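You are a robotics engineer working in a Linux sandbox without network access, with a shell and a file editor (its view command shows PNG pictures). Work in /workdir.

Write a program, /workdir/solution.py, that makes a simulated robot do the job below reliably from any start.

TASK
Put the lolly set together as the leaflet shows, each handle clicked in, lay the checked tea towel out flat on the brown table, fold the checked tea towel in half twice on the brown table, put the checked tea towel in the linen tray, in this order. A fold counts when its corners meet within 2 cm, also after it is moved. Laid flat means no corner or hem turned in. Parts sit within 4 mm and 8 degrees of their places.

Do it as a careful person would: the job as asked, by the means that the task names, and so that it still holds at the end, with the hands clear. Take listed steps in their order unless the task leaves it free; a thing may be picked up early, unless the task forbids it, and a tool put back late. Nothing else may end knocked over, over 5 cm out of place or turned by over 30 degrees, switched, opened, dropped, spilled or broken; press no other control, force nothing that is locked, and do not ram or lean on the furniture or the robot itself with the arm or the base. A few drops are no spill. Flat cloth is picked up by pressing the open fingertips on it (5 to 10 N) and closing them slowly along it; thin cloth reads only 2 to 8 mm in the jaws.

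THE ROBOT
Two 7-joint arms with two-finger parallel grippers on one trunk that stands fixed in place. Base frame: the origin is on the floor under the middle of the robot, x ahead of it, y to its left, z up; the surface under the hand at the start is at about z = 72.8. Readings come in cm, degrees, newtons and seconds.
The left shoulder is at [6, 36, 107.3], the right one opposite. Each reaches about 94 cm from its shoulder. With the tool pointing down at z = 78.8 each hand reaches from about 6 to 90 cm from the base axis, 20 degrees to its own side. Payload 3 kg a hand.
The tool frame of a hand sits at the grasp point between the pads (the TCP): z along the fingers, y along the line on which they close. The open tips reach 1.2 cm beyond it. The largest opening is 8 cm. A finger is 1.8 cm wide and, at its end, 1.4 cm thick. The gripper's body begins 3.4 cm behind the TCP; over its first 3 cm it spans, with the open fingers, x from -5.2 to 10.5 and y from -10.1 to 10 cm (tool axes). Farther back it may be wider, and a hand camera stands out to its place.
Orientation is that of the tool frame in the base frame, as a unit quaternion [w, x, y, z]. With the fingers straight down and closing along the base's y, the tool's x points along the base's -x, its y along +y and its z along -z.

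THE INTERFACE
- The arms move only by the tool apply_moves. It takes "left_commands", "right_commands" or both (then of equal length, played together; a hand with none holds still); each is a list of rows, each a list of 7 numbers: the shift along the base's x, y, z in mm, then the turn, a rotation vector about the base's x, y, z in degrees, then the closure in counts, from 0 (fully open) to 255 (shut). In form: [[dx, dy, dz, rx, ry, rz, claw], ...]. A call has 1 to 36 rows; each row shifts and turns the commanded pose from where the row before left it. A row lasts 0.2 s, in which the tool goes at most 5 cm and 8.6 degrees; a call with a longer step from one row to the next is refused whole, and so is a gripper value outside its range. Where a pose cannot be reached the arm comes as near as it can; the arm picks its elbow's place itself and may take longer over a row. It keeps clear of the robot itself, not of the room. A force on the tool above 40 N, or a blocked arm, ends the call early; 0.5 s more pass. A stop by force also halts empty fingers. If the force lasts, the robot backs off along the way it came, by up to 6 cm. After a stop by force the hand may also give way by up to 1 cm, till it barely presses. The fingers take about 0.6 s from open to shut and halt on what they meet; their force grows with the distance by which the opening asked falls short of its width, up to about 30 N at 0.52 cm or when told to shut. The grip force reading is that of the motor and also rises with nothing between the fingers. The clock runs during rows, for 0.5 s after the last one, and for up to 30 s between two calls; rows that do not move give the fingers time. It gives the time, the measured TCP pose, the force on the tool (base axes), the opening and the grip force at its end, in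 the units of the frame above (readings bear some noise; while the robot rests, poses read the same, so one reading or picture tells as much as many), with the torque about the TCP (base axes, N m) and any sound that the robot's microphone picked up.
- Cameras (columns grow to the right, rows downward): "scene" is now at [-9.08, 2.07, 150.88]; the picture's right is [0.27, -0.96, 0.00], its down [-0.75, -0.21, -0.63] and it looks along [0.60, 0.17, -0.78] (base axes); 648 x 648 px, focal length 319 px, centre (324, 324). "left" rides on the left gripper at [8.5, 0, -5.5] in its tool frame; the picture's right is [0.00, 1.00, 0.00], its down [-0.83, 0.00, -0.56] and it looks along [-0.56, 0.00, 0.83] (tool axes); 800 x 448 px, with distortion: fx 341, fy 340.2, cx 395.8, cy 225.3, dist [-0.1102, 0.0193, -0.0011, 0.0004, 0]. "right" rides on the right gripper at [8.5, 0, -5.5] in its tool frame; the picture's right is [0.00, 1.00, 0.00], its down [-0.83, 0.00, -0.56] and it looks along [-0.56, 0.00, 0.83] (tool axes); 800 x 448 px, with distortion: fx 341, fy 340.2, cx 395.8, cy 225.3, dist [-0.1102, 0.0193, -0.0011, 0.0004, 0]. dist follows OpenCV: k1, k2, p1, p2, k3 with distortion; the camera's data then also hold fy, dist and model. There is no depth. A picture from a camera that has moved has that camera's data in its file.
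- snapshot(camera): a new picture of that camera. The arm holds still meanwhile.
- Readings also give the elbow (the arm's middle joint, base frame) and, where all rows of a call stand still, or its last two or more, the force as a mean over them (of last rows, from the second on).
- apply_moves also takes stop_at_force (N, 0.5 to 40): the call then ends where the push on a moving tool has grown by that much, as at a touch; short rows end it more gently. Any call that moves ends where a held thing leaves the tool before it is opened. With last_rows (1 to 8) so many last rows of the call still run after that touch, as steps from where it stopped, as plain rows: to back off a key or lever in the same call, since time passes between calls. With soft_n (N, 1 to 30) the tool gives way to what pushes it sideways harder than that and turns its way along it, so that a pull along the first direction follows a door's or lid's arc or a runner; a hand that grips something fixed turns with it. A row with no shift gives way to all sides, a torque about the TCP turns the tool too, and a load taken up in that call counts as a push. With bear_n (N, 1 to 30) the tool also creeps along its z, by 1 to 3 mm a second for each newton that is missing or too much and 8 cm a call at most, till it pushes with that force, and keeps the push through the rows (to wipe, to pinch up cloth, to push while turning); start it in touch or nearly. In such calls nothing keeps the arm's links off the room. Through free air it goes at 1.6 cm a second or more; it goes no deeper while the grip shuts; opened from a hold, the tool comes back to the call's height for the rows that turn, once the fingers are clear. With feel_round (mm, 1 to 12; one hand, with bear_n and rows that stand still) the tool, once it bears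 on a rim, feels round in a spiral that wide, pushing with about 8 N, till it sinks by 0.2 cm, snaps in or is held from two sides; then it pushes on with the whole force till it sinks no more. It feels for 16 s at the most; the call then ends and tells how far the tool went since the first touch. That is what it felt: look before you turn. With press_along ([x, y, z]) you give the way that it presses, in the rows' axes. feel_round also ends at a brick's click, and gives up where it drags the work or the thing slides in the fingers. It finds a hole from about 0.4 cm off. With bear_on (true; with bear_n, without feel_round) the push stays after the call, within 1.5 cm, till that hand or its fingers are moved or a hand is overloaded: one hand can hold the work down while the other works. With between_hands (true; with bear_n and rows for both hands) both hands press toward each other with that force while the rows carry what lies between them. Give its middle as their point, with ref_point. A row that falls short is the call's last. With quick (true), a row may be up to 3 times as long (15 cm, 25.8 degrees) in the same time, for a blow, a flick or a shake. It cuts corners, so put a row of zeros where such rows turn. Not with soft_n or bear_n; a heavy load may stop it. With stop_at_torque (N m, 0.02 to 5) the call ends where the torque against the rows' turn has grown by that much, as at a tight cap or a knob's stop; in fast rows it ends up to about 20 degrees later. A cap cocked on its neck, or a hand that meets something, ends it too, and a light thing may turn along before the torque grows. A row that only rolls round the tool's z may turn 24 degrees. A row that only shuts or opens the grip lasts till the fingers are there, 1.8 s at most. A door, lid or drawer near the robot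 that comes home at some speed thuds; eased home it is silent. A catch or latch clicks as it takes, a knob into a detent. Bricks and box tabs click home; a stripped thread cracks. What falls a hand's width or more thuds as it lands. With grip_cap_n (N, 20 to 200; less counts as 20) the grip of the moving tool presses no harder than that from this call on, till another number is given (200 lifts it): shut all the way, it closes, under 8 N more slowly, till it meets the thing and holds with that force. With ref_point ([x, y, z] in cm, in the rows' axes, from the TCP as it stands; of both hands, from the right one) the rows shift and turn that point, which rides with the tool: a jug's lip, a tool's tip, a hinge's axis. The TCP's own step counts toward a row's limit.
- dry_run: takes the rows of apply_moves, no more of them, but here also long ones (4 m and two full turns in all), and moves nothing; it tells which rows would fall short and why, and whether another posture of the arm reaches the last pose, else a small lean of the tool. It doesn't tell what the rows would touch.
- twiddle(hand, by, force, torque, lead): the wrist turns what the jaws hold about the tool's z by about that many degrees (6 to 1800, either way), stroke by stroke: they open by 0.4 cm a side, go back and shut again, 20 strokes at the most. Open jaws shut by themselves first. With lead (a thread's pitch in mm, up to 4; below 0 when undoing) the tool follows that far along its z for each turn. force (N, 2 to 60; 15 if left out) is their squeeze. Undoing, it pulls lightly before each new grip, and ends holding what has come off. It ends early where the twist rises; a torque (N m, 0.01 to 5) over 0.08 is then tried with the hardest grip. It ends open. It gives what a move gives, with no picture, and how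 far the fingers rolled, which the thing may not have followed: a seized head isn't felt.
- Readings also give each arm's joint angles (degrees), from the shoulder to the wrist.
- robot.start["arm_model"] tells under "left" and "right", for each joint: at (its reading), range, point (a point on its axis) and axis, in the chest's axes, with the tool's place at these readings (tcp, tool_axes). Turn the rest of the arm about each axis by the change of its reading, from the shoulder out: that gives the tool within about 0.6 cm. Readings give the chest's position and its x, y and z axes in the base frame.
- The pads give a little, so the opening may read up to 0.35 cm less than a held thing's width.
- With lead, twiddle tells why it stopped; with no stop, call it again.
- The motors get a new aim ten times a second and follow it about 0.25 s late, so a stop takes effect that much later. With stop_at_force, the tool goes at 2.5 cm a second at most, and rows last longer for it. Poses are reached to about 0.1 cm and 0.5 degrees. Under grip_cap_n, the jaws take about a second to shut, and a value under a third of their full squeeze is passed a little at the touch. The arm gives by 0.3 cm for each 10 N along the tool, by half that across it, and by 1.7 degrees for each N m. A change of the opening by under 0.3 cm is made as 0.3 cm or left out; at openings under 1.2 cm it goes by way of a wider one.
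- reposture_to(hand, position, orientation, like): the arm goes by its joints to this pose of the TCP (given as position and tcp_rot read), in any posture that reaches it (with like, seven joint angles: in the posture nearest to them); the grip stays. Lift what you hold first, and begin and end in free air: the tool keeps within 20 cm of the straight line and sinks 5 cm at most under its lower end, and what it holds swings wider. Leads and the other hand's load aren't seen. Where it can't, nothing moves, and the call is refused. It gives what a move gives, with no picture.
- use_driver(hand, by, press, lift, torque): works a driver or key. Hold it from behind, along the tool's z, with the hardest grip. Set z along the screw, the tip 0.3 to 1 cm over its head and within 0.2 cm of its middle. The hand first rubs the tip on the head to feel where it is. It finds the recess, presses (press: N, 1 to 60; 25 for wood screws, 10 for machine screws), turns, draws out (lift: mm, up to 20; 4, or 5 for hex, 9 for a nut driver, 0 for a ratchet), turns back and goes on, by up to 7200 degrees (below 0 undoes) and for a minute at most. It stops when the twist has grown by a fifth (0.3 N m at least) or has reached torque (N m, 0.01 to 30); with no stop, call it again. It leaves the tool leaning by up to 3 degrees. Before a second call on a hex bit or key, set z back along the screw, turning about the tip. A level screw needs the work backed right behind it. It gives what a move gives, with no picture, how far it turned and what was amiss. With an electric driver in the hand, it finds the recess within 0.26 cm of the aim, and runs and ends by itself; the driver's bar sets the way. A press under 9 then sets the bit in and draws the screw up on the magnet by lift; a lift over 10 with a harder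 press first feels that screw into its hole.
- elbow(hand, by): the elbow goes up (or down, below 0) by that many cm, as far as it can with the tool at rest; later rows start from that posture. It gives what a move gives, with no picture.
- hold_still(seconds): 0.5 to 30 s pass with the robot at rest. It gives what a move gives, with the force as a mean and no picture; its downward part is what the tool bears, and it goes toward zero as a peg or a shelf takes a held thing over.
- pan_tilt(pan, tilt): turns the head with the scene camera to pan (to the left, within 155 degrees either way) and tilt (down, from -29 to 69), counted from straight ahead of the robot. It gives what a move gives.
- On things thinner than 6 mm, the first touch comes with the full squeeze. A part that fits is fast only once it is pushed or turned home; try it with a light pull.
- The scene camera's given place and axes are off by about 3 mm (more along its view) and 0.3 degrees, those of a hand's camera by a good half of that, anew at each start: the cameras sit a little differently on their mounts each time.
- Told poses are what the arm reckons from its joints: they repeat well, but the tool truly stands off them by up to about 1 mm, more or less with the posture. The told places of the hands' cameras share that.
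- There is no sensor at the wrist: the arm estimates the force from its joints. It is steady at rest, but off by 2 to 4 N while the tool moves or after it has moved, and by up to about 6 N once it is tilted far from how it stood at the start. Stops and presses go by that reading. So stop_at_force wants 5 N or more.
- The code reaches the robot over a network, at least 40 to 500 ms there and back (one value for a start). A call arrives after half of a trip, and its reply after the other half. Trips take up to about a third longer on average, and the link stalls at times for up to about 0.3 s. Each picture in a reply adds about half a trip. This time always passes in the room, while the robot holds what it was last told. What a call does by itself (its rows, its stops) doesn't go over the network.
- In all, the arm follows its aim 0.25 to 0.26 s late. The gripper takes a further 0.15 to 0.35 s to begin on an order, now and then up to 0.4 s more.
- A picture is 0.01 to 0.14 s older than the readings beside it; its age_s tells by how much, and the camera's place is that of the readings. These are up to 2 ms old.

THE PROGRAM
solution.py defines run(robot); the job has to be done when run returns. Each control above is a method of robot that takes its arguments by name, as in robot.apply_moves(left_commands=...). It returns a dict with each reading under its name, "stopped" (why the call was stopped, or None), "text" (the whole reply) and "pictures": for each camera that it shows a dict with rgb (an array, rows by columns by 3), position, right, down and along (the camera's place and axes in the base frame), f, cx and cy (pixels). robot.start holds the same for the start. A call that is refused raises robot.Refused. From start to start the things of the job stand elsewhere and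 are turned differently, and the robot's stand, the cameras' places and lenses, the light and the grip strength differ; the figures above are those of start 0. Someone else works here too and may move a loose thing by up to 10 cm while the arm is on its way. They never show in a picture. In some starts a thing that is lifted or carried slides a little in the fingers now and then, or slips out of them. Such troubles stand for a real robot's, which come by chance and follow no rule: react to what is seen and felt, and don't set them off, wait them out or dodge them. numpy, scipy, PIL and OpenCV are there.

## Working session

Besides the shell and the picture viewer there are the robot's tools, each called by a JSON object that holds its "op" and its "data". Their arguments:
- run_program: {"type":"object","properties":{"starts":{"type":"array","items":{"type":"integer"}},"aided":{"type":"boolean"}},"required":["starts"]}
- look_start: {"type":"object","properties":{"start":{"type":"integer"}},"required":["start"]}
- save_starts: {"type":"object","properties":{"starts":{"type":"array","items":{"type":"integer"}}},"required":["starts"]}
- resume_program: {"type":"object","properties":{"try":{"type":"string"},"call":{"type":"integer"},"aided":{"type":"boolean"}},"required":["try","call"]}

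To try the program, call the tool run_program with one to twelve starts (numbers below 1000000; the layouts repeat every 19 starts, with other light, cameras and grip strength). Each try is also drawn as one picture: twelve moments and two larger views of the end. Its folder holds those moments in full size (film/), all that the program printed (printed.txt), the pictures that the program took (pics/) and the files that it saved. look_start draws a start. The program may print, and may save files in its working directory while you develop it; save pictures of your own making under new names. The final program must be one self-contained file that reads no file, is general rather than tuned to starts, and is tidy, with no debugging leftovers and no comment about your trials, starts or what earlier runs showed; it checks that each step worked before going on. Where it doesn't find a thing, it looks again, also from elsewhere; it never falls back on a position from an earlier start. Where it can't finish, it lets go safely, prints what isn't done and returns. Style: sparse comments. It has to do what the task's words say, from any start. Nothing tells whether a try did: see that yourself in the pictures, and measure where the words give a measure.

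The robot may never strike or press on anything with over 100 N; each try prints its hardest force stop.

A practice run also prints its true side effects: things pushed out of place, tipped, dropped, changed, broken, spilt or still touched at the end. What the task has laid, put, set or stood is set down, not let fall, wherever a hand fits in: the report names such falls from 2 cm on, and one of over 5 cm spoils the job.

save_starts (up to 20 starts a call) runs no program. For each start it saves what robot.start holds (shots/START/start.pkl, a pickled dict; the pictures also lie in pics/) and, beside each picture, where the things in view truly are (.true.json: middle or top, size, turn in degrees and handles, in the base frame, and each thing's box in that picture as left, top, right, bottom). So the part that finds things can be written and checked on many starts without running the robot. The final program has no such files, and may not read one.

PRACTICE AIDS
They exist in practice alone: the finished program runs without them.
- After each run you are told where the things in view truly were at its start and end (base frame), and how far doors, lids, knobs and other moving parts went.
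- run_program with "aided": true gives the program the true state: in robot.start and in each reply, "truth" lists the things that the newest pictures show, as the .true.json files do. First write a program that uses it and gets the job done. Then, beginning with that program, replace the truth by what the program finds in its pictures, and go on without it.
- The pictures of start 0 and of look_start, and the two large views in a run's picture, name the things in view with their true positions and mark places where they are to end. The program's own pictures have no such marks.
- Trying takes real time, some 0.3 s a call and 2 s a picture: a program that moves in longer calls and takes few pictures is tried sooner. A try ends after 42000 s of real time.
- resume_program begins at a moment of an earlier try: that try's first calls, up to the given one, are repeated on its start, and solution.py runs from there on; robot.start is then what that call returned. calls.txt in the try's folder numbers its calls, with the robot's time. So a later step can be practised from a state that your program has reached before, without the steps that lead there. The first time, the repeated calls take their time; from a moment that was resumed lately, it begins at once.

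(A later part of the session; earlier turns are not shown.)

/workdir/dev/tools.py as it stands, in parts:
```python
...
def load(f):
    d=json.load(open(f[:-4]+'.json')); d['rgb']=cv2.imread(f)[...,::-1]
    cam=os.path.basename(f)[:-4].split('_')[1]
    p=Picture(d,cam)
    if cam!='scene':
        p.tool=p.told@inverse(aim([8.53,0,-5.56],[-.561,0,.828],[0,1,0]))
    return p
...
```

```bash
cd /workdir && grep -h -A1 "SHORT" runs/115_start40/log.txt | cut -c1-250 | head -24; echo; grep -h -B1 -A2 "SHORT" runs/115_start67/log.txt | cut -c1-280 | head -24
```

```text
[545 1332s 3068r]   SHORT 0 1 [36.1  0.2] [36.1 43.9] [-11.   9.  19. 104.  -3.  68. -80.] [ -80.   57.  100.  126.  -93.   48. -208.] : row 5 (row 5: joint 7 at its end (1 is at the shoulder); short by 0.8 cm and 2.0 degrees) | stops so far: 2, the 
[547 1334s 3073r]   SHORT 0 1 [35.2  0.3] [35.8 42.2] [-11.   7.  19. 106.  -3.  68. -80.] [ -79.   62.  102.  126.  -94.   54. -209.] : row 2 (row 2: joint 7 at its end (1 is at the shoulder); short by 0.6 cm and 3.0 degrees) | stops so far: 2, the 
[549 1336s 3079r]   SHORT 0 1 [34.2  0.2] [35.6 41.7] [-11.   5.  19. 108.  -2.  67. -80.] [ -80.   57.  101.  126.  -91.   50. -209.] : row 2 (row 2: joint 7 at its end (1 is at the shoulder); short by 0.6 cm and 2.0 degrees) | stops so far: 2, the 
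[551 1336s 3083r] TROUBLE the arms fall short with the towel 7.2,12.1,7.8 6.1,26.9,34.2 8.9,-9.2,10.0 8.3,-29.0,36.3 0.18 tcp [ 6.2 28.2 35. ] [  8.4 -28.7  36.2]
--
[571 1403s 3252r]   SHORT 0 3 [50.5 37.4] [ 40.  31.  10.  32.  -7.  89. 109.] as far as the arm can: row 2 (row 2: the arm is stretched; short by 0.2 cm and 3.0 degrees) | stops so far: 2, the hardest at 40 N
[575 1416s 3306r] corner left [-1.26  1.17] -120 angle 67 off 0.7 | -1.2,1.1,1.9 5.2,-17.3,0.8 0.0,-30.2,37.6 -3.4,-31.9,8.1 0.18 tcp [ -0.  -28.7  37.4]
--
[609 1517s 3700r]   SHORT 0 2 [15.1  0.4] [16.2 17.5] [  6.   7.   5. 100.  -0.  73. -33.] [-48.  18.  68.  97. 163. -33. -36.] ow 3 (row 3: joint 5, 6 at its end (1 is at the shoulder); short by 1.4 cm and 6.0 degrees) | stops so far: 2, the hardest
[611 1519s 3706r]   SHORT 0 2 [14.6  0.2] [17.1 48.7] [  6.   8.   5.  99.  -1.  73. -33.] [-48.  18.  68.  97. 163. -33. -37.] ow 1 (row 1: joint 5, 6 at its end (1 is at the shoulder); short by 0.7 cm and 7.0 degrees) | stops so far: 2, the hardest
[613 1520s 3711r]   SHORT 0 2 [14.1  0.3] [17.1 48.2] [  6.   9.   5.  98.  -1.  73. -33.] [-48.  18.  68.  97. 163. -33. -36.] ow 1 (row 1: joint 5, 6 at its end (1 is at the shoulder); short by 0.7 cm and 7.0 degrees) | stops so far: 2, the hardest
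[615 1520s 3716r] TROUBLE the arms fall short with the towel 10.7,22.2,6.4 8.3,24.3,39.6 5.1,-25.7,38.9 8.2,-6.9,16.8 0.16 tcp [ 8.2 24.4 38.1] [  5.8 -24.4  39.5]
[616 1523s 3722r]   SHORT 0 2 [36.  53.8] [41.5 41.3] [-48.  18.  68.  97. 163. -33. -36.] [  6.   9.   5.  98.  -1.  73. -36.] ow 1 (row 1: joint 5, 6 at its end (1 is at the shoulder); short by 0.1 cm and 4.0 degrees) | stops so far: 2, the hardest
[618 1525s 3728r]   SHORT 0 2 [36.  53.8] [41.3 37.7] [-48.  17.  68.  98. 163. -33. -36.] [  6.   9.   6.  98.  -1.  73. -39.] ow 1 (row 1: joint 5, 6 at its end (1 is at the shoulder); short by 0.1 cm and 4.0 degrees) | stops so far: 2, the hardest
[620 1527s 3734r]   SHORT 0 2 [36.1 53.2] [41.1 35. ] [-48.  17.  68.  98. 163. -33. -36.] [  6.   9.   6.  98.  -1.  73. -42.] ow 1 (row 1: joint 5, 6 at its end (1 is at the shoulder); short by 0.1 cm and 4.0 degrees) | stops so far: 2, the hardest
[622 1528s 3740r]   SHORT 0 2 [36.4 53.2] [41.5 32. ] [-48.  17.  68.  98. 163. -33. -36.] [  6.   9.   6.  98.  -1.  73. -44.] ow 1 (row 1: joint 5, 6 at its end (1 is at the shoulder); short by 0.1 cm and 4.0 degrees) | stops so far: 2, the hardest
[624 1530s 3746r]   SHORT 0 2 [36.4 53.2] [41.3 29.3] [-48.  17.  68.  98. 163. -33. -36.] [  6.   9.   6.  98.  -1.  73. -46.] ow 1 (row 1: joint 5, 6 at its end (1 is at the shoulder); short by 0.1 cm and 4.0 degrees) | stops so far: 2, the hardest
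[626 1532s 3751r]   SHORT 0 2 [36.5 53.3] [41.2 26.9] [-50.  17.  70.  98. 164. -32. -38.] [  6.   9.   7.  98.  -1.  73. -49.] ow 1 (row 1: joint 5, 6 at its end (1 is at the shoulder); short by 0.1 cm and 4.0 degrees) | stops so far: 2, the hardest
[628 1533s 3757r]   SHORT 0 2 [36.3 53.1] [40.2 24.5] [-49.  17.  69.  98. 163. -33. -37.] [  6.   9.   7.  98.  -1.  73. -51.] ow 1 (row 1: joint 5, 6 at its end (1 is at the shoulder); short by 0.2 cm and 5.0 degrees) | stops so far: 2, the hardest
[630 1535s 3763r]   SHORT 0 2 [36.3 53.2] [40.1 22.3] [-50.  17.  69.  98. 163. -33. -37.] [  6.   9.   7.  98.  -1.  73. -52.] ow 1 (row 1: joint 5, 6 at its end (1 is at the shoulder); short by 0.2 cm and 5.0 degrees) | stops so far: 2, the hardest
[632 1536s 3769r]   SHORT 0 2 [36.4 52.9] [39.9 20.3] [-50.  17.  70.  98. 164. -33. -38.] [  6.   9.   8.  98.  -1.  73. -54.] ow 1 (row 1: joint 5, 6 at its end (1 is at the shoulder); short by 0.2 cm and 5.0 degrees) | stops so far: 2, the hardest
[647 1569s 3802r] corner right [ 14.78 -18.61] 179 angle 110 off 2.1 | 10.3,22.5,0.1 6.0,22.5,1.5 4.4,-21.9,1.3 11.7,-6.4,0.1 0.29 tcp
--
[656 1599s 3897r]   SHORT 0 3 [54.6 35.3] [ 40.  35.  10.  26.  -8.  94. 108.] as far as the arm can: row 4 (row 4: the arm is stretched; short by 1.1 cm and 4.0 degrees) | stops so far: 2, the hardest at 40 N

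[374 798s 1480r] hang 61.0 | 5.3,-3.4,36.0 -1.0,-8.2,67.5 -1.7,-7.4,22.7 -5.4,-1.1,9.8 0.12 tcp [-0.  -6.1 67.1]
[375 801s 1491r]   SHORT 0 3 [50.3 40.3] [ 39.  39.  33.  31. -25.  73. -49.] right hand out of reach, approached as far as the arm can: row 3 (row 3: the arm is stretched; short by 0.7 cm and 3.0 degrees)
[376 802s 1500r]   SHORT 0 3 [49.2 37.2] [ 41.  42.  31.  26. -25.  78. -50.] right hand out of reach, approached as far as the arm can: row 4 (row 4: the arm is stretched; short by 0.8 cm and 3.0 degrees)
[377 804s 1510r]   SHORT 0 3 [47.7 34. ] [ 40.  43.  35.  24. -28.  82. -50.] right hand out of reach, approached as far as the arm can: row 4 (row 4: the arm is stretched; short by 0.7 cm and 2.0 degrees)
[378 804s 1513r] TROUBLE the arms fall short with the towel 3.0,-2.7,32.2 -1.0,-9.4,64.2 -3.4,-9.1,18.7 -5.8,-1.1,6.2 0.12 tcp [-0.3 -7.5 63.1]
[387 832s 1604r] corner right [ -5.   -14.07] 84 angle 96 off 0.2 | 2.8,-3.1,1.1 4.1,-9.2,3.3 4.1,-12.0,0.1 -1.2,-2.2,0.1 0.18 tcp
--
[520 1224s 3145r] stretch 42 57.35 2.64 False
[523 1235s 3188r]   SHORT 0 1 [ 2.2 11.7] [1.7 0.2] [-135.   99.  103.  152.  -41.  124. -209.] [  9. -13.  36. 149.  12.  42. -70.] , approached as far as the arm can: row 12 (row 12: joint 2, 7 at its end (1 is at the shoulder); short by 0.6 cm and 4.0 degrees)
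[527 1245s 3228r] flaps 31 | -18.2,10.6,0.2 9.9,22.0,8.1 -17.6,-15.5,0.5 9.9,-28.5,7.1 0.55 tcp [10.  21.6  7.9] [  9.9 -29.5   7. ]
[531 1252s 3252r] clock: 1251.9
--
[701 1713s 4690r] stretch 42 57.4 2.62 False
[704 1725s 4741r]   SHORT 0 1 [ 2.2 11.6] [1.8 0.4] [-135.   99.  103.  152.  -41.  124. -209.] [ 20. -12.  25. 149.   8.  42. -67.]  12 (row 12: joint 2, 7 at its end (1 is at the shoulder); short by 0.6 cm and 4.0 degrees) | stops so far: 1, the hardest at 40 N
[708 1734s 4786r] flaps 29 | -18.1,-14.1,0.1 10.0,-29.0,8.4 -18.1,10.3,0.1 10.1,20.9,7.8 0.56 tcp [10.  21.6  7.8] [ 10.  -29.5   6.9]
[713 1742s 4816r] clock: 1741.5
--
[737 1808s 5088r] hang 51.0 | -0.4,-7.9,67.0 -6.1,-5.7,39.5 0.9,-5.5,13.0 -8.9,-1.1,24.4 0.07 tcp [-0.  -6.1 67.1]
[739 1812s 5107r]   SHORT 0 3 [49. 31.] [ 37.  26.  18.  57.  -8.  67. -54.] stops so far: 1, the hardest at 40 N
[744 1823s 5160r] TROUBLE a corner of the towel is not where it should be -0.0,-49.6,28.1 0.6,-42.9,0.1 -1.5,-9.1,0.2 -0.1,-21.5,0.2 0.24 tcp [  0.  -48.1  27. ]
[754 1854s 5250r] corner left [-4.31 -5.88] -2 angle 96 off 0.2 | 4.1,-8.8,4.6 8.2,-11.3,1.6 -2.2,-9.4,0.1 -0.2,-19.8,2.0 0.17 tcp
```

```bash
cd /workdir; ls runs/115_start40 | head; sed -n '519,550p' runs/115_start40/calls.txt | cut -c1-200; sed -n '605,613p' runs/115_start40/calls.txt | cut -c1-260
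```

```text
calls.txt
film
film.png
log.txt
notes.pkl
pics
printed.txt
room125.pkl
room23.pkl
room254.pkl
519 1250.4 s apply_moves
520 1252.5 s pan_tilt
521 1252.9 s snapshot
522 1259.1 s apply_moves
523 1259.4 s snapshot
524 1262.2 s apply_moves
525 1263.9 s elbow
526 1266.3 s apply_moves
527 1269.6 s apply_moves
528 1271.2 s apply_moves
529 1275.9 s apply_moves
530 1277.2 s apply_moves
531 1284.7 s apply_moves
532 1285.1 s snapshot
533 1293.3 s apply_moves
534 1293.6 s snapshot
535 1298.2 s apply_moves
536 1298.6 s snapshot
537 1301.4 s apply_moves
538 1303.9 s apply_moves
539 1307.0 s apply_moves
540 1308.6 s apply_moves
541 1318.5 s apply_moves
542 1319.8 s apply_moves
543 1325.4 s apply_moves
544 1330.2 s apply_moves
545 1332.3 s apply_moves
546 1334.0 s apply_moves
547 1335.7 s apply_moves
548 1336.7 s snapshot
549 1345.4 s apply_moves
550 1346.6 s apply_moves
605 1515.3 s apply_moves
606 1517.2 s apply_moves
607 1518.9 s apply_moves
608 1520.5 s apply_moves
609 1521.5 s snapshot
610 1523.3 s apply_moves
611 1525.1 s apply_moves
612 1526.7 s apply_moves
613 1528.3 s apply_moves
```

```bash
cd /workdir && sed -n '/^class Arm/,$p' src/00_core.py; cat src/18_room.py | sed -n '1,215p'
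```

```text
class Arm:
    """Kinematics of one arm, for choosing poses and postures that it reaches with ease."""

    def __init__(self, start, hand):
        model = start["arm_model"][hand]
        chest = frame(start["chest position"], np.array(start["chest axes"]).T)
        self.zero = np.array(model["at"], float)
        self.low, self.high = np.array(model["range"], float).T
        self.points = apply(chest, model["point"])
        self.axes = unit(np.array(model["axis"]) @ chest[:3, :3].T)
        self.tool = read_pose(start, hand)
        self.shoulder = self.points[0]
        self.rest = self.zero * [0, 0, 0, 1, 0, 1, 0]
        self.skews = np.array([np.cross(np.eye(3), a) for a in self.axes])

    def forward(self, joints):
        turns = np.radians(np.atleast_2d(joints) - self.zero)
        R, p = np.tile(np.eye(3), (len(turns), 1, 1)), np.zeros((len(turns), 3))
        points, axes = [], []
        for turn, point, axis, K in zip(turns.T[..., None, None], self.points, self.axes, self.skews):
            points.append(R @ point + p)
            axes.append(R @ axis)
            R = R @ (np.eye(3) + np.sin(turn) * K + (1 - np.cos(turn)) * (K @ K))
            p = points[-1] - R @ point
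        return R @ self.tool[:3, 3] + p, R @ self.tool[:3, :3], np.stack(points, 1), np.stack(axes, 1)

    def tool_at(self, joints):
        p, R, _, _ = self.forward(joints)
        return frame(p[0], R[0])

    def balls(self, joints):
        """Centres of balls of ARM_RADIUS that cover the arm down to the wrist."""
        _, tool, points, axes = self.forward(joints)
        shoulder, elbow, wrist, flange = (points[:, k] for k in (1, 3, 5, 6))
        lines = ((shoulder, elbow, 4), (elbow, wrist, 6), (wrist - 3 * axes[:, 5], wrist + 3 * axes[:, 5], 2),
                 (flange - 12 * tool[..., 2], flange - 8 * tool[..., 2], 2))
        return np.concatenate([np.linspace(a, b, n, axis=1) for a, b, n in lines], 1)

    def housings(self, joints):
        """Centres of further balls, for what sticks out sideways at the shoulder and the elbow."""
        _, _, (points,), (axes,) = self.forward(joints)
        return [points[k] + side * reach * axes[k] for k, reach in ((1, 7.5), (3, 5.5)) for side in (1, -1)]

    def span(self, points):
        return norm((points - self.shoulder)[..., :2])

    def roll_room(self, joints):
        return min(joints[6] - self.low[6], self.high[6] - joints[6])

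    def path(self, first, last, start, goal, shares):
        """Poses from `start` to `goal` while the joints turn evenly from `first` to `last`."""
        poses = [frame(p, R) for p, R in zip(*self.forward(first + shares[:, None] * (last - first))[:2])]
        errors = inverse(poses[0]) @ start, inverse(poses[-1]) @ goal
        return [pose @ blend(*errors, share) for pose, share in zip(poses, shares)]

    def solve(self, poses, seed=None, rounds=40):
        """Joint angles for each pose and their distance from the limits (below 0: out of reach)."""
        poses = np.asarray(poses).reshape(-1, 4, 4)
        if seed is None:
            q = np.tile(self.rest, (len(poses), 1))
            out = poses[:, :3, 3] - self.shoulder
            q[:, 0] = np.degrees(np.arctan2(out[:, 1], out[:, 0])) * np.sign(self.axes[0, 2])
            _, R, _, axes = self.forward(q)
            quat = Rotation.from_matrix(poses[:, :3, :3] @ R.transpose(0, 2, 1)).as_quat()
            roll = 2 * np.degrees(np.arctan2((quat[:, :3] * axes[:, 6]).sum(1), quat[:, 3]))
            middle = (self.low[6] + self.high[6]) / 2
            q[:, 6] = middle + wrap(roll - middle)
        else:
            q = np.broadcast_to(seed, (len(poses), 7)).astype(float)
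        for k in range(rounds + 1):
            p, R, points, axes = self.forward(q)
            turn = Rotation.from_matrix(poses[:, :3, :3] @ R.transpose(0, 2, 1)).as_rotvec()
            error = np.hstack([(poses[:, :3, 3] - p) / 40, turn])
            if k == rounds:
                break
            J = np.concatenate([np.cross(axes, p[:, None] - points) / 40, axes], 2).transpose(0, 2, 1)
            ease = (self.rest - q) * [0, 0, 0.3, 0, 0.03, 0, 0]
            ease += 0.5 * (np.maximum(self.low + 25 - q, 0) - np.maximum(q - self.high + 25, 0))
            ease = np.radians(ease)[..., None] * (k < rounds - 6)
            step = ease + J.transpose(0, 2, 1) @ np.linalg.solve(
                J @ J.transpose(0, 2, 1) + 0.002 * np.eye(6), error[..., None] - J @ ease)
            step = np.degrees(step[..., 0])
            q = np.clip(q + step / np.maximum(np.abs(step).max(1, keepdims=True) / 20, 1), self.low, self.high)
        slack = np.minimum(q - self.low, self.high - q)
        slack[:, 3] = np.minimum(slack[:, 3], q[:, 3] - 30)
        return q, np.where(norm(error) < 0.004, slack.min(1), -1.0 - 100 * norm(error))


def read_pose(reply, hand):
    w, x, y, z = reply[hand + "_tcp_rot"]
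    return frame(reply[hand + "_position"], Rotation.from_quat([x, y, z, w]).as_matrix())


class Room:
    """What stands where, and moves of the arms that keep clear of it."""

    def __init__(self, rig):
        self.rig = rig
        self.table = self.rim = self.tray = self.leaflet = self.stand = self.block = None
        self.loose, self.seated, self.carried, self.pinched = [], {}, {}, {}
        self.heap, self.felt = np.zeros((0, 3)), False

    @property
    def z(self):
        return TABLE_HEIGHT if self.table is None else self.table.pose[2, 3]

    def things(self, but=None):
        fixed = [self.tray, self.leaflet, self.stand, self.block]
        return [t for t in fixed + self.loose + list(self.seated.values()) if t is not None and t is not but]

    def obstacles(self, but=None):
        return np.vstack([np.zeros((1, 3))] + [t.skin for t in self.things(but)])

    def hand_room(self, parts, points):
        return min(clearance(parts, points), *(p.lowest - self.z for p in parts))

    def arm_room(self, hand, joints, points):
        balls = self.rig.arms[hand].balls(joints)[0]
        high = points[points[:, 2] > balls[:, 2].min() - ARM_RADIUS - 4]
        return norm(balls[:, None] - high).min(initial=balls[:, 2].min() - self.z) - ARM_RADIUS

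    def room_between(self, joints):
        """Distance from each arm to the other arm and hand."""
        balls = {h: self.rig.arms[h].balls(joints[h])[0] for h in HANDS}
        room = norm(balls["left"][:, None] - balls["right"]).min() - 2 * ARM_RADIUS
        for hand in HANDS:
            body = Thing(GRIPPER, self.rig.arms[hand].tool_at(joints[hand]))
            room = min(room, body.distance(balls[OTHER[hand]]).min() - ARM_RADIUS)
        return room

    def solids(self, hand, tool):
        parts = hand_parts(tool, self.rig.asked[hand])
        if hand in self.carried:
            shape, hold = self.carried[hand]
            parts.append(Thing(shape, tool @ inverse(hold)))
        return parts

    def raised(self, pose, level):
        return shifted(pose, max(0.0, self.z + level - pose[2, 3]) * Z)

    def ways(self, hand, start, goal):
        """Ways from one pose with its joints to another, which rise over what stands between.

        The tool turns as evenly turning joints would turn it. With a part in the hand, the ways that
        keep it low and far from the table's rim come first.
        """
        arm, relief, shares = self.rig.arms[hand], self.relief(), np.linspace(0, 1, 41)
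        poses = np.array(arm.path(start[1], goal[1], start[0], goal[0], shares))
        solids = self.solids(hand, np.eye(4))
        cloud = np.unique(skin_of(solids).round(), axis=0) @ poses[:, :3, :3].transpose(0, 2, 1)
        tracks, (a, b), found = [poses[:, :3, 3]], poses[[0, -1], :3, 3], []
        if hand in self.carried:
            for bulge, (early, late) in itertools.product((0, 7, -7, 14, -14, 21, -21), ((0, 1), (0, 0.5), (0.5, 1))):
                s = ramp(shares, early, late)[:, None]
                tracks.append(a + s * (b - a) + bulge * np.sin(np.pi * s) * unit(np.cross(b - a, Z)))
        for track, spare in itertools.product(tracks, (0, 8, 18)):
            points = track[:, None] + cloud
            lift = (self.z + relief(points) - points[..., 2]).max(1) + spare + 1.5 * (hand not in self.carried) * np.sin(np.pi * shares)
            lift = ndimage.maximum_filter1d(np.maximum(lift, 0), 3)
            track = track + (lift - 50 * np.abs(shares[:, None] - shares)).max(1, keepdims=True) * Z
            load = track + poses[:, :3, :3] @ solids[-1].middle
            risk = load[:, 2] + (0.7 * np.maximum(18 - self.rim_distance(load), 0) if hand in self.carried else 0)
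            found.append((risk.max() + risk.mean() + 0.04 * norm(np.diff(load, axis=0)).sum() + 0.1 * spare, track))
        steps = np.clip(np.arange(-4, len(shares) + 4), 0, len(shares) - 1)
        for _, track in sorted(found, key=lambda way: way[0]):
            way = poses[steps]
            way[:, :3, 3] = np.vstack([np.linspace(a, track[0], 5)[:-1], track, np.linspace(track[-1], b, 5)[1:]])
            joints, slack = arm.solve(way, start[1] + shares[steps, None] * (goal[1] - start[1]), 12)
            if slack.min() >= 0:
                yield way, joints

    def mutual_room(self, now, ways):
        room = 3.0
        for k in range(1, len(next(iter(ways.values()))[0]), 2):
            tools, joints = ({h: ways[h][part][k] if h in ways else now[h][part] for h in HANDS} for part in (0, 1))
            room = min(room, self.room_between(joints))
            if gap(*tools.values())[0] < 40:
                room = clearance(self.solids("left", tools["left"]), skin_of(self.solids("right", tools["right"])), room)
        return room

    def route(self, now, goals):
        """The first ways to the goals on which the arms have room, and that room."""
        points, chosen, least = self.obstacles(), {}, np.inf
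        for hand in sorted(goals, key=lambda h: h not in self.carried):
            best = -np.inf, None
            for way in itertools.islice(self.ways(hand, now[hand], goals[hand]), 30):
                rooms = np.array([self.arm_room(hand, joints, points) for joints in way[1]])
                room = min(rooms[:7].min() + max(1.0, 1.5 - rooms[0]), rooms[7:-6].min(), rooms[-6:].min() + 1.0)
                if room > best[0] and len(chosen) + 1 == len(goals):
                    room = min(room, self.mutual_room(now, {**chosen, hand: way}))
                if room > best[0] + 0.2:
                    best = room, way
                if room > 1.2:
                    break
            if best[1] is None:
                return best
            least, chosen[hand] = min(least, best[0]), best[1]
        return least, chosen

    def travel(self, goals, seeds=None):
        """Takes the hands to their goals, one after the other if need be."""
        rig, best, stops = self.rig, (-np.inf, []), {}
        for hand, goal in goals.items():
            (joints,), (slack,) = rig.arms[hand].solve(goal, (seeds or {}).get(hand))
            if slack < 0:
                raise Failure(f"a goal is out of the {hand} arm's reach")
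            if not rig.is_at(hand, goal, 0.2):
                stops[hand] = goal, joints
        homes = {h: (self.home(h), rig.arms[h].solve(self.home(h))[0][0]) for h in stops if h not in self.carried}
        orders = [[stops] if stops else []]
        if len(stops) == 2:
            orders += [[{a: stops[a]}, {b: stops[b]}] for a, b in OTHER.items()]
            orders += [[{b: homes[b]}, {a: stops[a]}, {b: stops[b]}] for a, b in OTHER.items() if b in homes]
        elif homes:
            orders.append([homes, stops])
        for posture, order in itertools.product((rig.joints, lambda h: rig.arms[h].solve(rig.pose(h))[0][0]), orders):
            now, legs, room = {h: (rig.pose(h), posture(h)) for h in HANDS}, [], np.inf
            for leg in order:
                free, ways = self.route(now, leg)
                now, legs, room = {**now, **leg}, legs + [ways], min(room, free)
            if room > best[0] + 0.3:
                best = room, legs
            if room > 1.0:
                break
        log("travel", list(goals), round(best[0], 1), [list(w) for w in best[1]]) if best[0] < 1.2 or len(best[1]) > 1 else 0  #D
        if best[0] < 0.3:
            raise Failure("there is no clear way for the arms")
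        for ways in best[1]:
            [log("    high", h, *(round(f([self.solids(h, t)[-1].middle[2] - self.z for t in ways[h][0]]), 1) for f in (np.mean, np.max))) for h in ways if h in self.carried]  #D
            self.check(rig.swing(ways, 2.5 if set(ways) & set(self.carried) else 4.6), {h: way[0][-1] for h, way in ways.items()})

    def go(self, goals, **options):
        if not all(self.rig.is_at(h, goal, 0.05) for h, goal in goals.items()):
            stopped = self.rig.move_both(goals, **options)
            if not stopped and not all(self.rig.is_at(h, goal, 0.3) for h, goal in goals.items()):
                stopped = self.rig.move_both(goals)
            for hand, goal in goals.items():
                if not stopped and not self.rig.is_at(hand, goal) and min(goal[2, 3], self.rig.place(hand)[2]) > self.z + 25:
                    self.rig.reposture(hand, goal)
            self.check(stopped, goals)

    def check(self, stopped, goals):
        if stopped:
            raise Failure(f"a move was stopped: {stopped}")
        if not all(self.rig.is_at(h, goal, 0.6) for h, goal in goals.items()):
            log(self.rig.state["text"])  #D
            raise Failure("a hand did not get to its goal")

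    def home(self, hand):
        return down([42, 50 * SIDE[hand], self.z + 48], 0, 20)

    def park(self, hands=HANDS):
        rig = self.rig
        for _ in range(4):
            with contextlib.suppress(Failure):
                return self.travel({h: self.home(h) for h in hands})
            log("PARK escape")  #D
            for hand in hands:
                way = [shifted(rig.pose(hand), 4 * Z + out * unit(self.home(hand)[:3, 3] - rig.place(hand))) for out in (0, 7)]
                if not rig.move(hand, way, speed=1.5) and not rig.is_at(hand, way[-1], 3.0):
                    with contextlib.suppress(Failure):
                        rig.reposture(hand, shifted(way[-1], 10 * Z))
        raise Failure("the arms do not get clear")

    def vantage(self, hand, target, distance, yaw, lean=-12):
        """The reachable pose nearest to the wished one from which a hand's camera looks at the target."""
        poses, costs = [], []
        for turn, tilt, scale in itertools.product((0, 20, -20, 45, -45), (0, 12, -12, 24, -24, 40), (1, 0.8, 1.2)):
            tool = down((0, 0, 0), yaw + turn, lean + tilt)
            camera = tool @ self.rig.mounts[hand]
            poses.append(shifted(tool, target - scale * distance * camera[:3, 2] - camera[:3, 3]))
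            costs.append(abs(turn) + abs(tilt) + 60 * abs(scale - 1))
        joints, slack = self.rig.arms[hand].solve(poses)
        points = self.obstacles()
        for k in np.argsort(costs + 2 * np.maximum(22 - slack, 0)):
            if slack[k] > 3 and min(self.hand_room(hand_parts(poses[k], OPEN), points),
                                    self.arm_room(hand, joints[k], points),
                                    self.room_between({hand: joints[k], OTHER[hand]: self.rig.joints(OTHER[hand])})) > 2.5:
                return poses[k]
        return None

    def look_at(self, hand, target, distance, yaws, lean=-12):
        pictures = []
        for yaw in yaws:
            pose = self.vantage(hand, target, distance, yaw, lean)
            if pose is not None:
                self.travel({hand: pose})
                pictures.append(self.rig.look(hand))
        return pictures

    def hidden(self, picture):
        """Pixels in which the robot or a thing hides the table."""
        rig, things = self.rig, hiders(picture, self.things(self.tray))
        arms = np.zeros((picture.height, picture.width), np.uint8)
        for hand in set(HANDS) - {picture.camera}:
            things += hand_parts(rig.pose(hand), rig.opening(hand))
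            for ball in [*rig.arms[hand].balls(rig.joints(hand))[0], *rig.arms[hand].housings(rig.joints(hand))]:
                Thing(BALL, frame(ball)).draw(picture, arms)
        return shadow(picture, things, 3) | (arms > 0)

    def towel_site(self, but=()):
        """The best place for the open towel, its long side across."""
        sites = np.array([frame((x, y, 0), rot(Z, turn)) for turn, x, y in
                          itertools.product(range(-9, 10, 3), np.arange(19, 27, 0.5), range(-8, 22))])
        corners = np.array([apply(site, CORNERS) for site in sites])
        points = apply(inverse(self.table.pose), np.vstack([t.skin for t in self.things() if t not in but]))
        points = points[points[:, 2] < 2]
        free = np.array([(np.abs(apply(inverse(site), points)) - CORNERS[0])[:, :2].max(1).min() for site in sites])
```

```bash
cd /workdir && python3 -c "
import pickle;s=pickle.load(open('shots/0/start.pkl','rb'))
for h in ('left','right'): print(s['arm_model'][h]['range'], s['arm_model'][h]['point'],s['arm_model'][h]['axis'])
"; grep -h "unwind" runs/115_start{40,42,44,45,56,57,67}/log.txt | sed 's/ [0-9]*s [0-9]*r\]//; s/\.//g; s/  */ /g' | cut -c1-100 | head -70; grep -h "round" runs/115_start*/log.txt | sed 's/\.//g; s/  */ /g'
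```

```text
[[-164.0, 164.0], [-99.0, 99.0], [-164.0, 164.0], [6.0, 174.0], [-164.0, 164.0], [-33.0, 179.0], [-209.0, 119.0]] [[6.0, 36.0, 0.0], [6.0, 36.0, 0.0], [4.02, 35.87, 31.54], [12.24, 36.41, 32.06], [48.97, 38.83, 18.36], [48.97, 38.83, 18.36], [57.75, 39.41, 7.66]] [[0.0, 0.0, -1.0], [-0.0645, 0.9979, 0.0], [0.0626, 0.004, -0.998], [-0.0657, 0.9978, -0.0001], [-0.8413, -0.0554, 0.5377], [-0.0656, 0.9978, 0.0001], [0.0004, -0.0001, 1.0]]
[[-164.0, 164.0], [-99.0, 99.0], [-164.0, 164.0], [6.0, 174.0], [-164.0, 164.0], [-33.0, 179.0], [-209.0, 119.0]] [[6.0, -36.0, 0.0], [6.0, -36.0, 0.0], [11.74, -34.69, 31.05], [19.49, -32.3, 29.51], [54.46, -21.41, 15.34], [54.46, -21.41, 15.34], [62.85, -18.76, 4.64]] [[0.0, 0.0, 1.0], [-0.2219, 0.9751, 0.0], [0.1817, 0.0413, 0.9825], [-0.2922, 0.9563, 0.0138], [0.7972, 0.2515, -0.5488], [-0.3006, 0.9538, 0.0005], [0.0001, 0.0005, -1.0]]
[817 unwind right [ 86 -63 -14] [ 87 -52 -13] [ 0 -100 19]
[819 unwind right [102 -38 -25] [161 57 -32] [ 0 -116 24]
[459 unwind right [ 47 -29 9] [ 23 -59 18] [ 2 -70 25]
[596 unwind left [ 42 -30 44] [ 26 -17 40] [ 0 0 39]
[733 unwind right [ 49 -21 9] [ 22 -58 18] [ 2 -69 25]
[846 unwind left [ 46 -33 45] [ 26 -18 41] [-0 -0 39]
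[371 unwind right [ 32 -23 46] [ 20 -14 44] [ 0 0 43]
[344 unwind left [ 38 -24 52] [ 27 -16 50] [-0 -0 48]
[684 unwind right [ 87 -25 57] [ 8 0 53] [ 1 0 53]
[701 unwind right [112 -88 83] [ 7 -2 28] [ 5 -3 28]
[538 1383s 3726r] round [ 20 -134 29] [ 44 -121 38]
[598 1521s 4085r] round [ 149 -142 19] [ 52 -120 40]
[462 1076s 2742r] round [ 10 -139 28] [ 40 -122 41]
[520 1197s 3103r] round [ 35 -137 35] [ 51 -122 43]
[736 1758s 4994r] round [ 10 -140 29] [ 38 -122 40]
[794 1880s 5376r] round [ 34 -137 34] [ 43 -121 41]
[606 1422s 3604r] round [ 12 -142 24] [ 55 -122 43]
[664 1538s 3915r] round [ 26 -140 27] [ 53 -122 42]
```

```bash
cd /workdir/dev && cat t15.py v9.py; python3 t15.py 115 | cut -c1-170
```

```text
import re,sys,glob,numpy as np
def cs(l):
    t=l.split('|')[-1] if '|' in l else l
    return np.array([[float(x) for x in m] for m in re.findall(r'(-?\d+\.\d),(-?\d+\.\d),(-?\d+\.\d)',t)])
for run in sys.argv[1:]:
  for f in sorted(glob.glob(f'/workdir/runs/{run}_start*/log.txt')):
    held=None;taut=0
    for l in open(f):
        if '] flaps' in l:
            c=cs(l); held=list(np.argsort(-c[:,2])[:2]) if len(c)==4 else None; taut=None
        if 'taut' in l and taut is None: taut=float(l.split('taut')[1].split()[0])
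        if '] measured' in l and held is not None:
            c=cs(l)
            if len(c)==4 and taut and taut>47.5:
                m=np.array([[float(x) for x in p.split(',')] for p in l.split('measured ')[1].split(' sides')[0].split()])
                la=[float(x) for x in l.split('lacks [')[1].split(']')[0].split()]
                out=[]
                for k in range(4):
                    i=int(np.argmin(np.linalg.norm(c[:,:2]-m[k],axis=1)))
                    out.append(f"{'far' if k<2 else 'near'} own{i}{'H' if i in held else '-'} d{np.linalg.norm(c[i,:2]-m[k]):4.1f} z{c[i,2]:.1f} l{la[k]:4.1f}")
                print(f.split('/')[-2][:11].ljust(11),l.split()[0].ljust(5),' | '.join(out))
            held=None
from v4 import *
ims=[]
for r in sys.argv[2:]:
    r,sel=r.split(':'); room=load_room(r); num=numbered(r)
    L=[l for l in open(rundir(r)+'/log.txt')]
    E=[i for i,l in enumerate(L) if '] EDGE' in l]
    for s in sel.split(','):
        i=E[int(s)]
        pick=lambda pat,rng: next(L[j] for j in rng if pat in L[j])
        for l in (pick('] flaps',range(i,0,-1)),pick('] STRIPPED',range(i,0,-1)),L[i],pick('SHEET',range(i,len(L)))):
            n=int(l[1:].split()[0]); p=load(num[max(k for k in num if k<=n)])
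            m=colour_map(p,'check')>.5; m=largest(morph(m,cv2.MORPH_CLOSE,5)); P=np.argwhere(m)[:,::-1]; c=(P.min(0)+P.max(0))//2
            w=int(max(np.ptp(P[:,0])+20,(np.ptp(P[:,1])+16)*4/3)); W=int(sys.argv[1])
            im=cv2.resize(View(p,(int(c[0]-w/2),int(c[1]-w*3/8),w,w*3//4),W/w).im,(W,W*3//4))
            cv2.putText(im,r+' c%d '%n+l.split('] ',1)[1][:9],(4,14),0,.45,(0,255,255)); ims.append(im)
tile(ims,4)
115_start39 [466  far own2H d 0.1 z0.2 l 0.2 | far own1- d 0.3 z0.1 l 0.4 | near own0H d 1.2 z1.8 l 0.2 | near own3- d 3.4 z0.1 l 0.4
115_start40 [484  far own2H d 0.4 z0.1 l 0.4 | far own1- d 3.1 z0.1 l 1.4 | near own0H d 1.4 z2.5 l 0.1 | near own3- d 0.0 z0.1 l 0.1
115_start40 [747  far own3- d 0.6 z1.3 l 0.0 | far own0H d 0.7 z0.1 l 0.6 | near own1- d 3.0 z2.5 l 0.2 | near own2H d 5.1 z0.6 l 1.4
115_start42 [390  far own1- d 0.5 z0.0 l 0.4 | far own2H d 0.2 z0.6 l 0.2 | near own3- d 1.0 z0.0 l 0.8 | near own0H d 1.4 z1.3 l-1.6
115_start42 [665  far own1- d 1.2 z1.3 l 0.5 | far own2H d 0.0 z0.5 l-0.0 | near own3- d 1.7 z0.0 l 0.6 | near own0H d 1.5 z0.0 l-0.0
115_start43 [414  far own0H d 0.7 z0.8 l 0.4 | far own3- d 0.7 z0.6 l 0.3 | near own2H d 0.7 z0.0 l-0.5 | near own1- d 1.1 z1.6 l 0.0
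115_start43 [536  far own0H d 0.5 z0.9 l 0.0 | far own3- d 0.4 z0.5 l 0.2 | near own2H d 1.6 z0.0 l 1.7 | near own1- d 2.5 z0.3 l 1.9
115_start43 [781  far own2H d 0.1 z0.3 l 0.1 | far own1- d 0.5 z0.3 l 0.3 | near own0H d 1.7 z1.9 l 0.6 | near own3- d 1.0 z0.1 l 0.5
115_start44 [437  far own2H d 0.4 z0.0 l 0.6 | far own1- d 2.6 z0.0 l 1.4 | near own0H d 4.9 z0.3 l-0.1 | near own3- d 1.0 z1.5 l-1.6
115_start45 [471  far own2- d 8.5 z0.2 l 2.4 | far own1H d 0.2 z0.0 l 0.3 | near own0- d 0.5 z0.1 l 0.2 | near own3H d 3.7 z2.3 l 1.4
115_start45 [635  far own2H d 0.3 z0.7 l-0.0 | far own1- d 3.7 z0.1 l-0.1 | near own0H d 3.1 z0.4 l-0.4 | near own3- d 1.0 z0.7 l-0.4
115_start45 [788  far own2H d 0.7 z0.8 l 0.4 | far own1- d 3.3 z0.0 l 1.8 | near own0H d 2.6 z0.8 l-1.4 | near own3- d 2.1 z0.1 l 0.3
115_start50 [499  far own2- d 0.3 z0.1 l 0.5 | far own1H d 0.5 z0.1 l 0.5 | near own0- d 0.8 z0.7 l-0.3 | near own3H d 1.4 z0.5 l 0.2
115_start50 [733  far own2H d 0.5 z0.1 l 0.3 | far own1- d 3.4 z0.1 l 1.8 | near own0H d 1.4 z0.1 l-0.9 | near own3- d 4.6 z-4.7 l 2.6
115_start50 [832  far own1- d 7.5 z0.6 l 1.9 | far own2H d 0.2 z0.2 l-0.0 | near own3- d 0.9 z-1.6 l 1.1 | near own0H d 0.8 z-1.8 l-0.2
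115_start52 [406  far own2- d 0.3 z0.7 l 0.2 | far own1H d 0.2 z0.1 l 0.3 | near own0- d 4.4 z4.6 l-0.1 | near own3H d 0.6 z0.1 l 0.3
115_start52 [737  far own2H d 0.1 z0.3 l 0.1 | far own1- d 2.2 z0.1 l-0.1 | near own0- d 6.3 z0.5 l 0.9 | near own3H d 1.0 z1.9 l-2.0
115_start56 [425  far own2- d 0.5 z0.1 l 0.3 | far own1H d 3.6 z0.1 l 1.8 | near own0- d 3.0 z0.5 l 1.4 | near own3H d 1.7 z2.0 l 0.2
115_start57 [431  far own2H d 0.6 z0.1 l 0.7 | far own1- d 2.9 z0.1 l-0.1 | near own0H d 2.4 z0.1 l 0.5 | near own3- d 1.2 z0.1 l 1.0
115_start57 [678  far own2- d 0.6 z0.1 l 0.6 | far own1H d 1.1 z0.1 l 0.9 | near own0- d11.2 z1.2 l 1.5 | near own3H d 3.9 z0.1 l 1.7
115_start67 [609  far own1H d 0.4 z0.4 l 0.4 | far own2- d 0.5 z0.1 l 0.5 | near own3H d 1.5 z0.4 l-0.2 | near own0- d 7.4 z0.3 l-1.0
```

```bash
cd /workdir/dev && sed -i "s/pick('\] STRIPPED',range(i,0,-1)),//; s/tile(ims,4)/tile(ims,3)/" v9.py && python3 v9.py 360 115_start40:0 115_start44:0 115_start45:2 115_start43:0
```

```text
(no output)
```

View /workdir/dev/a.png

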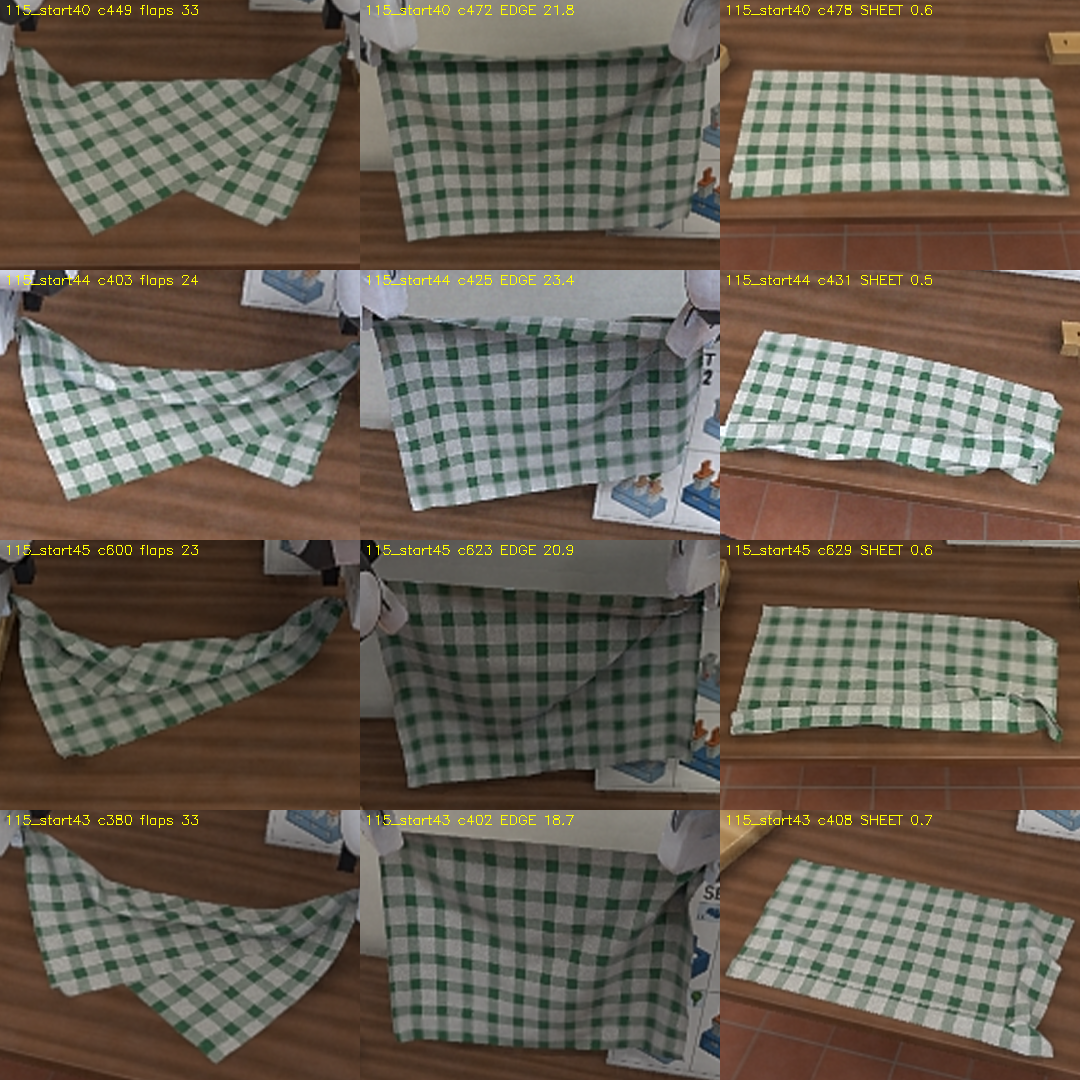

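```bash
cd /workdir && for s in 39 40 42 43 50 52 57; do grep -h -E "\] (place|up 1|FOLD1)|pinch left right" runs/115_start$s/log.txt | grep -B3 FOLD1 | sed -E 's/ [0-9]+s [0-9]+r\]//; s/^\[[0-9]+ //; s/ -?[0-9.]+,-?[0-9.]+,-?[0-9.]+//g; s/pinch left right w.*lean//; s/\[7[^]]*\]//; s/\[[56][^]]*\]$//' | grep -v '^--' | paste - - - - | sed "s/^/$s /" | cut -c1-260; done
```

```text
39 place [ 3.3 13.2] 72	 [(0, 0), (0, 0)] [0.24, 0.24]	up 1 03:0.8(-0.3,0.7,-0.2) 12:3.2(0.6,2.4,-2.1) [0.24, 0.24]	FOLD1 [-0.02  0.35 -0.07] [0.95 0.38] | 03:1.8(-0.8,0.7,-1.4) 12:1.6(-1.1,-1.1,0.0) 
40 place [ 4.1  -5.39] -75	 [(0, 0), (0, 0)] [0.31, 0.29]	up 1 03:1.2(-0.7,1.0,0.1) 12:2.6(-1.2,2.3,-0.1) [0.31, 0.29]	FOLD1 [-0.17  1.23 -0.08] [0.61 0.5 ] | 03:0.7(-0.4,0.6,0.0) 12:0.9(-0.5,0.7,0.2) 
42 place [1.19 5.48] 73	 [(0, 0), (0, 0)] [0.24, 0.24]	up 1 03:0.8(0.8,0.0,0.0) 12:0.8(0.2,-0.8,0.2) [0.24, 0.24]	FOLD1 [-0.19  0.61 -0.33] [0.26 0.64] | 03:1.0(0.5,-0.9,0.1) 12:0.8(0.5,-0.3,0.5) 
42 place [2.88 5.18] 72	 [(0, 0), (0, 0)] [0.31, 0.24]	up 1 03:0.7(0.7,-0.3,0.1) 12:1.9(-0.1,-1.8,0.2) [0.31, 0.24]	FOLD1 [-0.24  0.84 -0.09] [0.33 0.31] | 03:0.6(0.2,-0.6,0.2) 12:0.7(0.1,-0.2,0.7) 
43 place [-0.73  0.05] 89	 [(12, 0), (35, 0)] [0.24, 0.24]	up 1 03:2.4(-1.1,-2.1,0.5) 12:1.9(-1.0,-1.6,0.1) [0.24, 0.24]	FOLD1 [ 0.93  1.59 -0.32] [1.36 0.16] | 03:3.1(-1.7,-2.5,0.3) 12:1.7(-1.6,-0.5,0.0) 
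43 place [-1.3  -0.63] 90	 [(0, 0), (24, 0)] [0.24, 0.24]	up 1 03:2.2(0.3,-2.2,-0.4) 12:1.3(-0.8,-1.0,0.3) [0.24, 0.24]	FOLD1 [ 0.27  1.04 -0.04] [0.87 0.36] | 03:2.1(-0.5,-2.0,0.0) 12:0.9(-0.5,-0.8,0.1) 
43 place [-1.3  -0.63] 90	 [(0, 0), (35, 0)] [0.24, 0.24]	up 1 03:2.1(0.8,1.7,-1.0) 12:3.6(1.1,3.5,-0.3) [0.24, 0.24]	FOLD1 [ 0.99  2.1  -0.3 ] [1.17 0.3 ] | 03:1.4(0.8,0.4,-1.0) 12:3.0(1.3,2.7,-0.2) 
50 place [5.96 8.3 ] 75	 [(0, 0), (0, 0)] [0.25, 0.27]	up 1 03:1.5(0.9,1.2,0.1) 12:0.4(-0.1,0.2,0.3) [0.25, 0.27]	FOLD1 [-0.3   0.25 -0.12] [0.42 0.28] | 03:0.9(0.4,0.8,-0.1) 12:1.4(0.3,1.4,-0.2) 
52 place [5.99 9.34] 59	 [(12, 0), (0, 0)] [0.26, 0.29]	up 1 03:2.2(1.1,-0.2,-1.9) 12:1.3(1.2,-0.5,-0.2) [0.26, 0.29]	FOLD1 [ 0.15  1.54 -0.27] [0.61 1.39] | 03:2.0(0.7,-1.9,-0.1) 12:1.5(1.5,-0.3,-0.1) 
52 place  60	 [(12, 0), (0, 0)] [0.26, 0.26]	up 1 03:1.3(1.1,-0.6,-0.2) 12:1.3(1.2,0.0,0.4) [0.26, 0.26]	FOLD1 [-0.21  1.47 -0.41] [0.91 0.4 ] | 03:1.4(1.4,-0.2,0.0) 12:2.0(1.7,1.0,-0.2) 
57 place [10.43 -3.99] -60	 [(0, 0), (0, 0)] [0.27, 0.3]	up 1 03:2.2(0.9,1.3,1.5) 12:1.2(1.1,0.3,-0.5) [0.3, 0.3]	FOLD1 [-0.07  1.56  0.25] [0.43 0.32] | 03:1.1(0.7,0.6,-0.6) 12:1.3(0.2,1.3,0.0) 
```

```bash
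cd /workdir/dev && python3 v4.py 4 270 "SHEET" 115_start39:0 115_start45:0,1,2 115_start52:4,5 115_start50:4,5 115_start56:4,5 115_start57:0,1 115_start67:0,1,2,3
```

```text
(no output)
```

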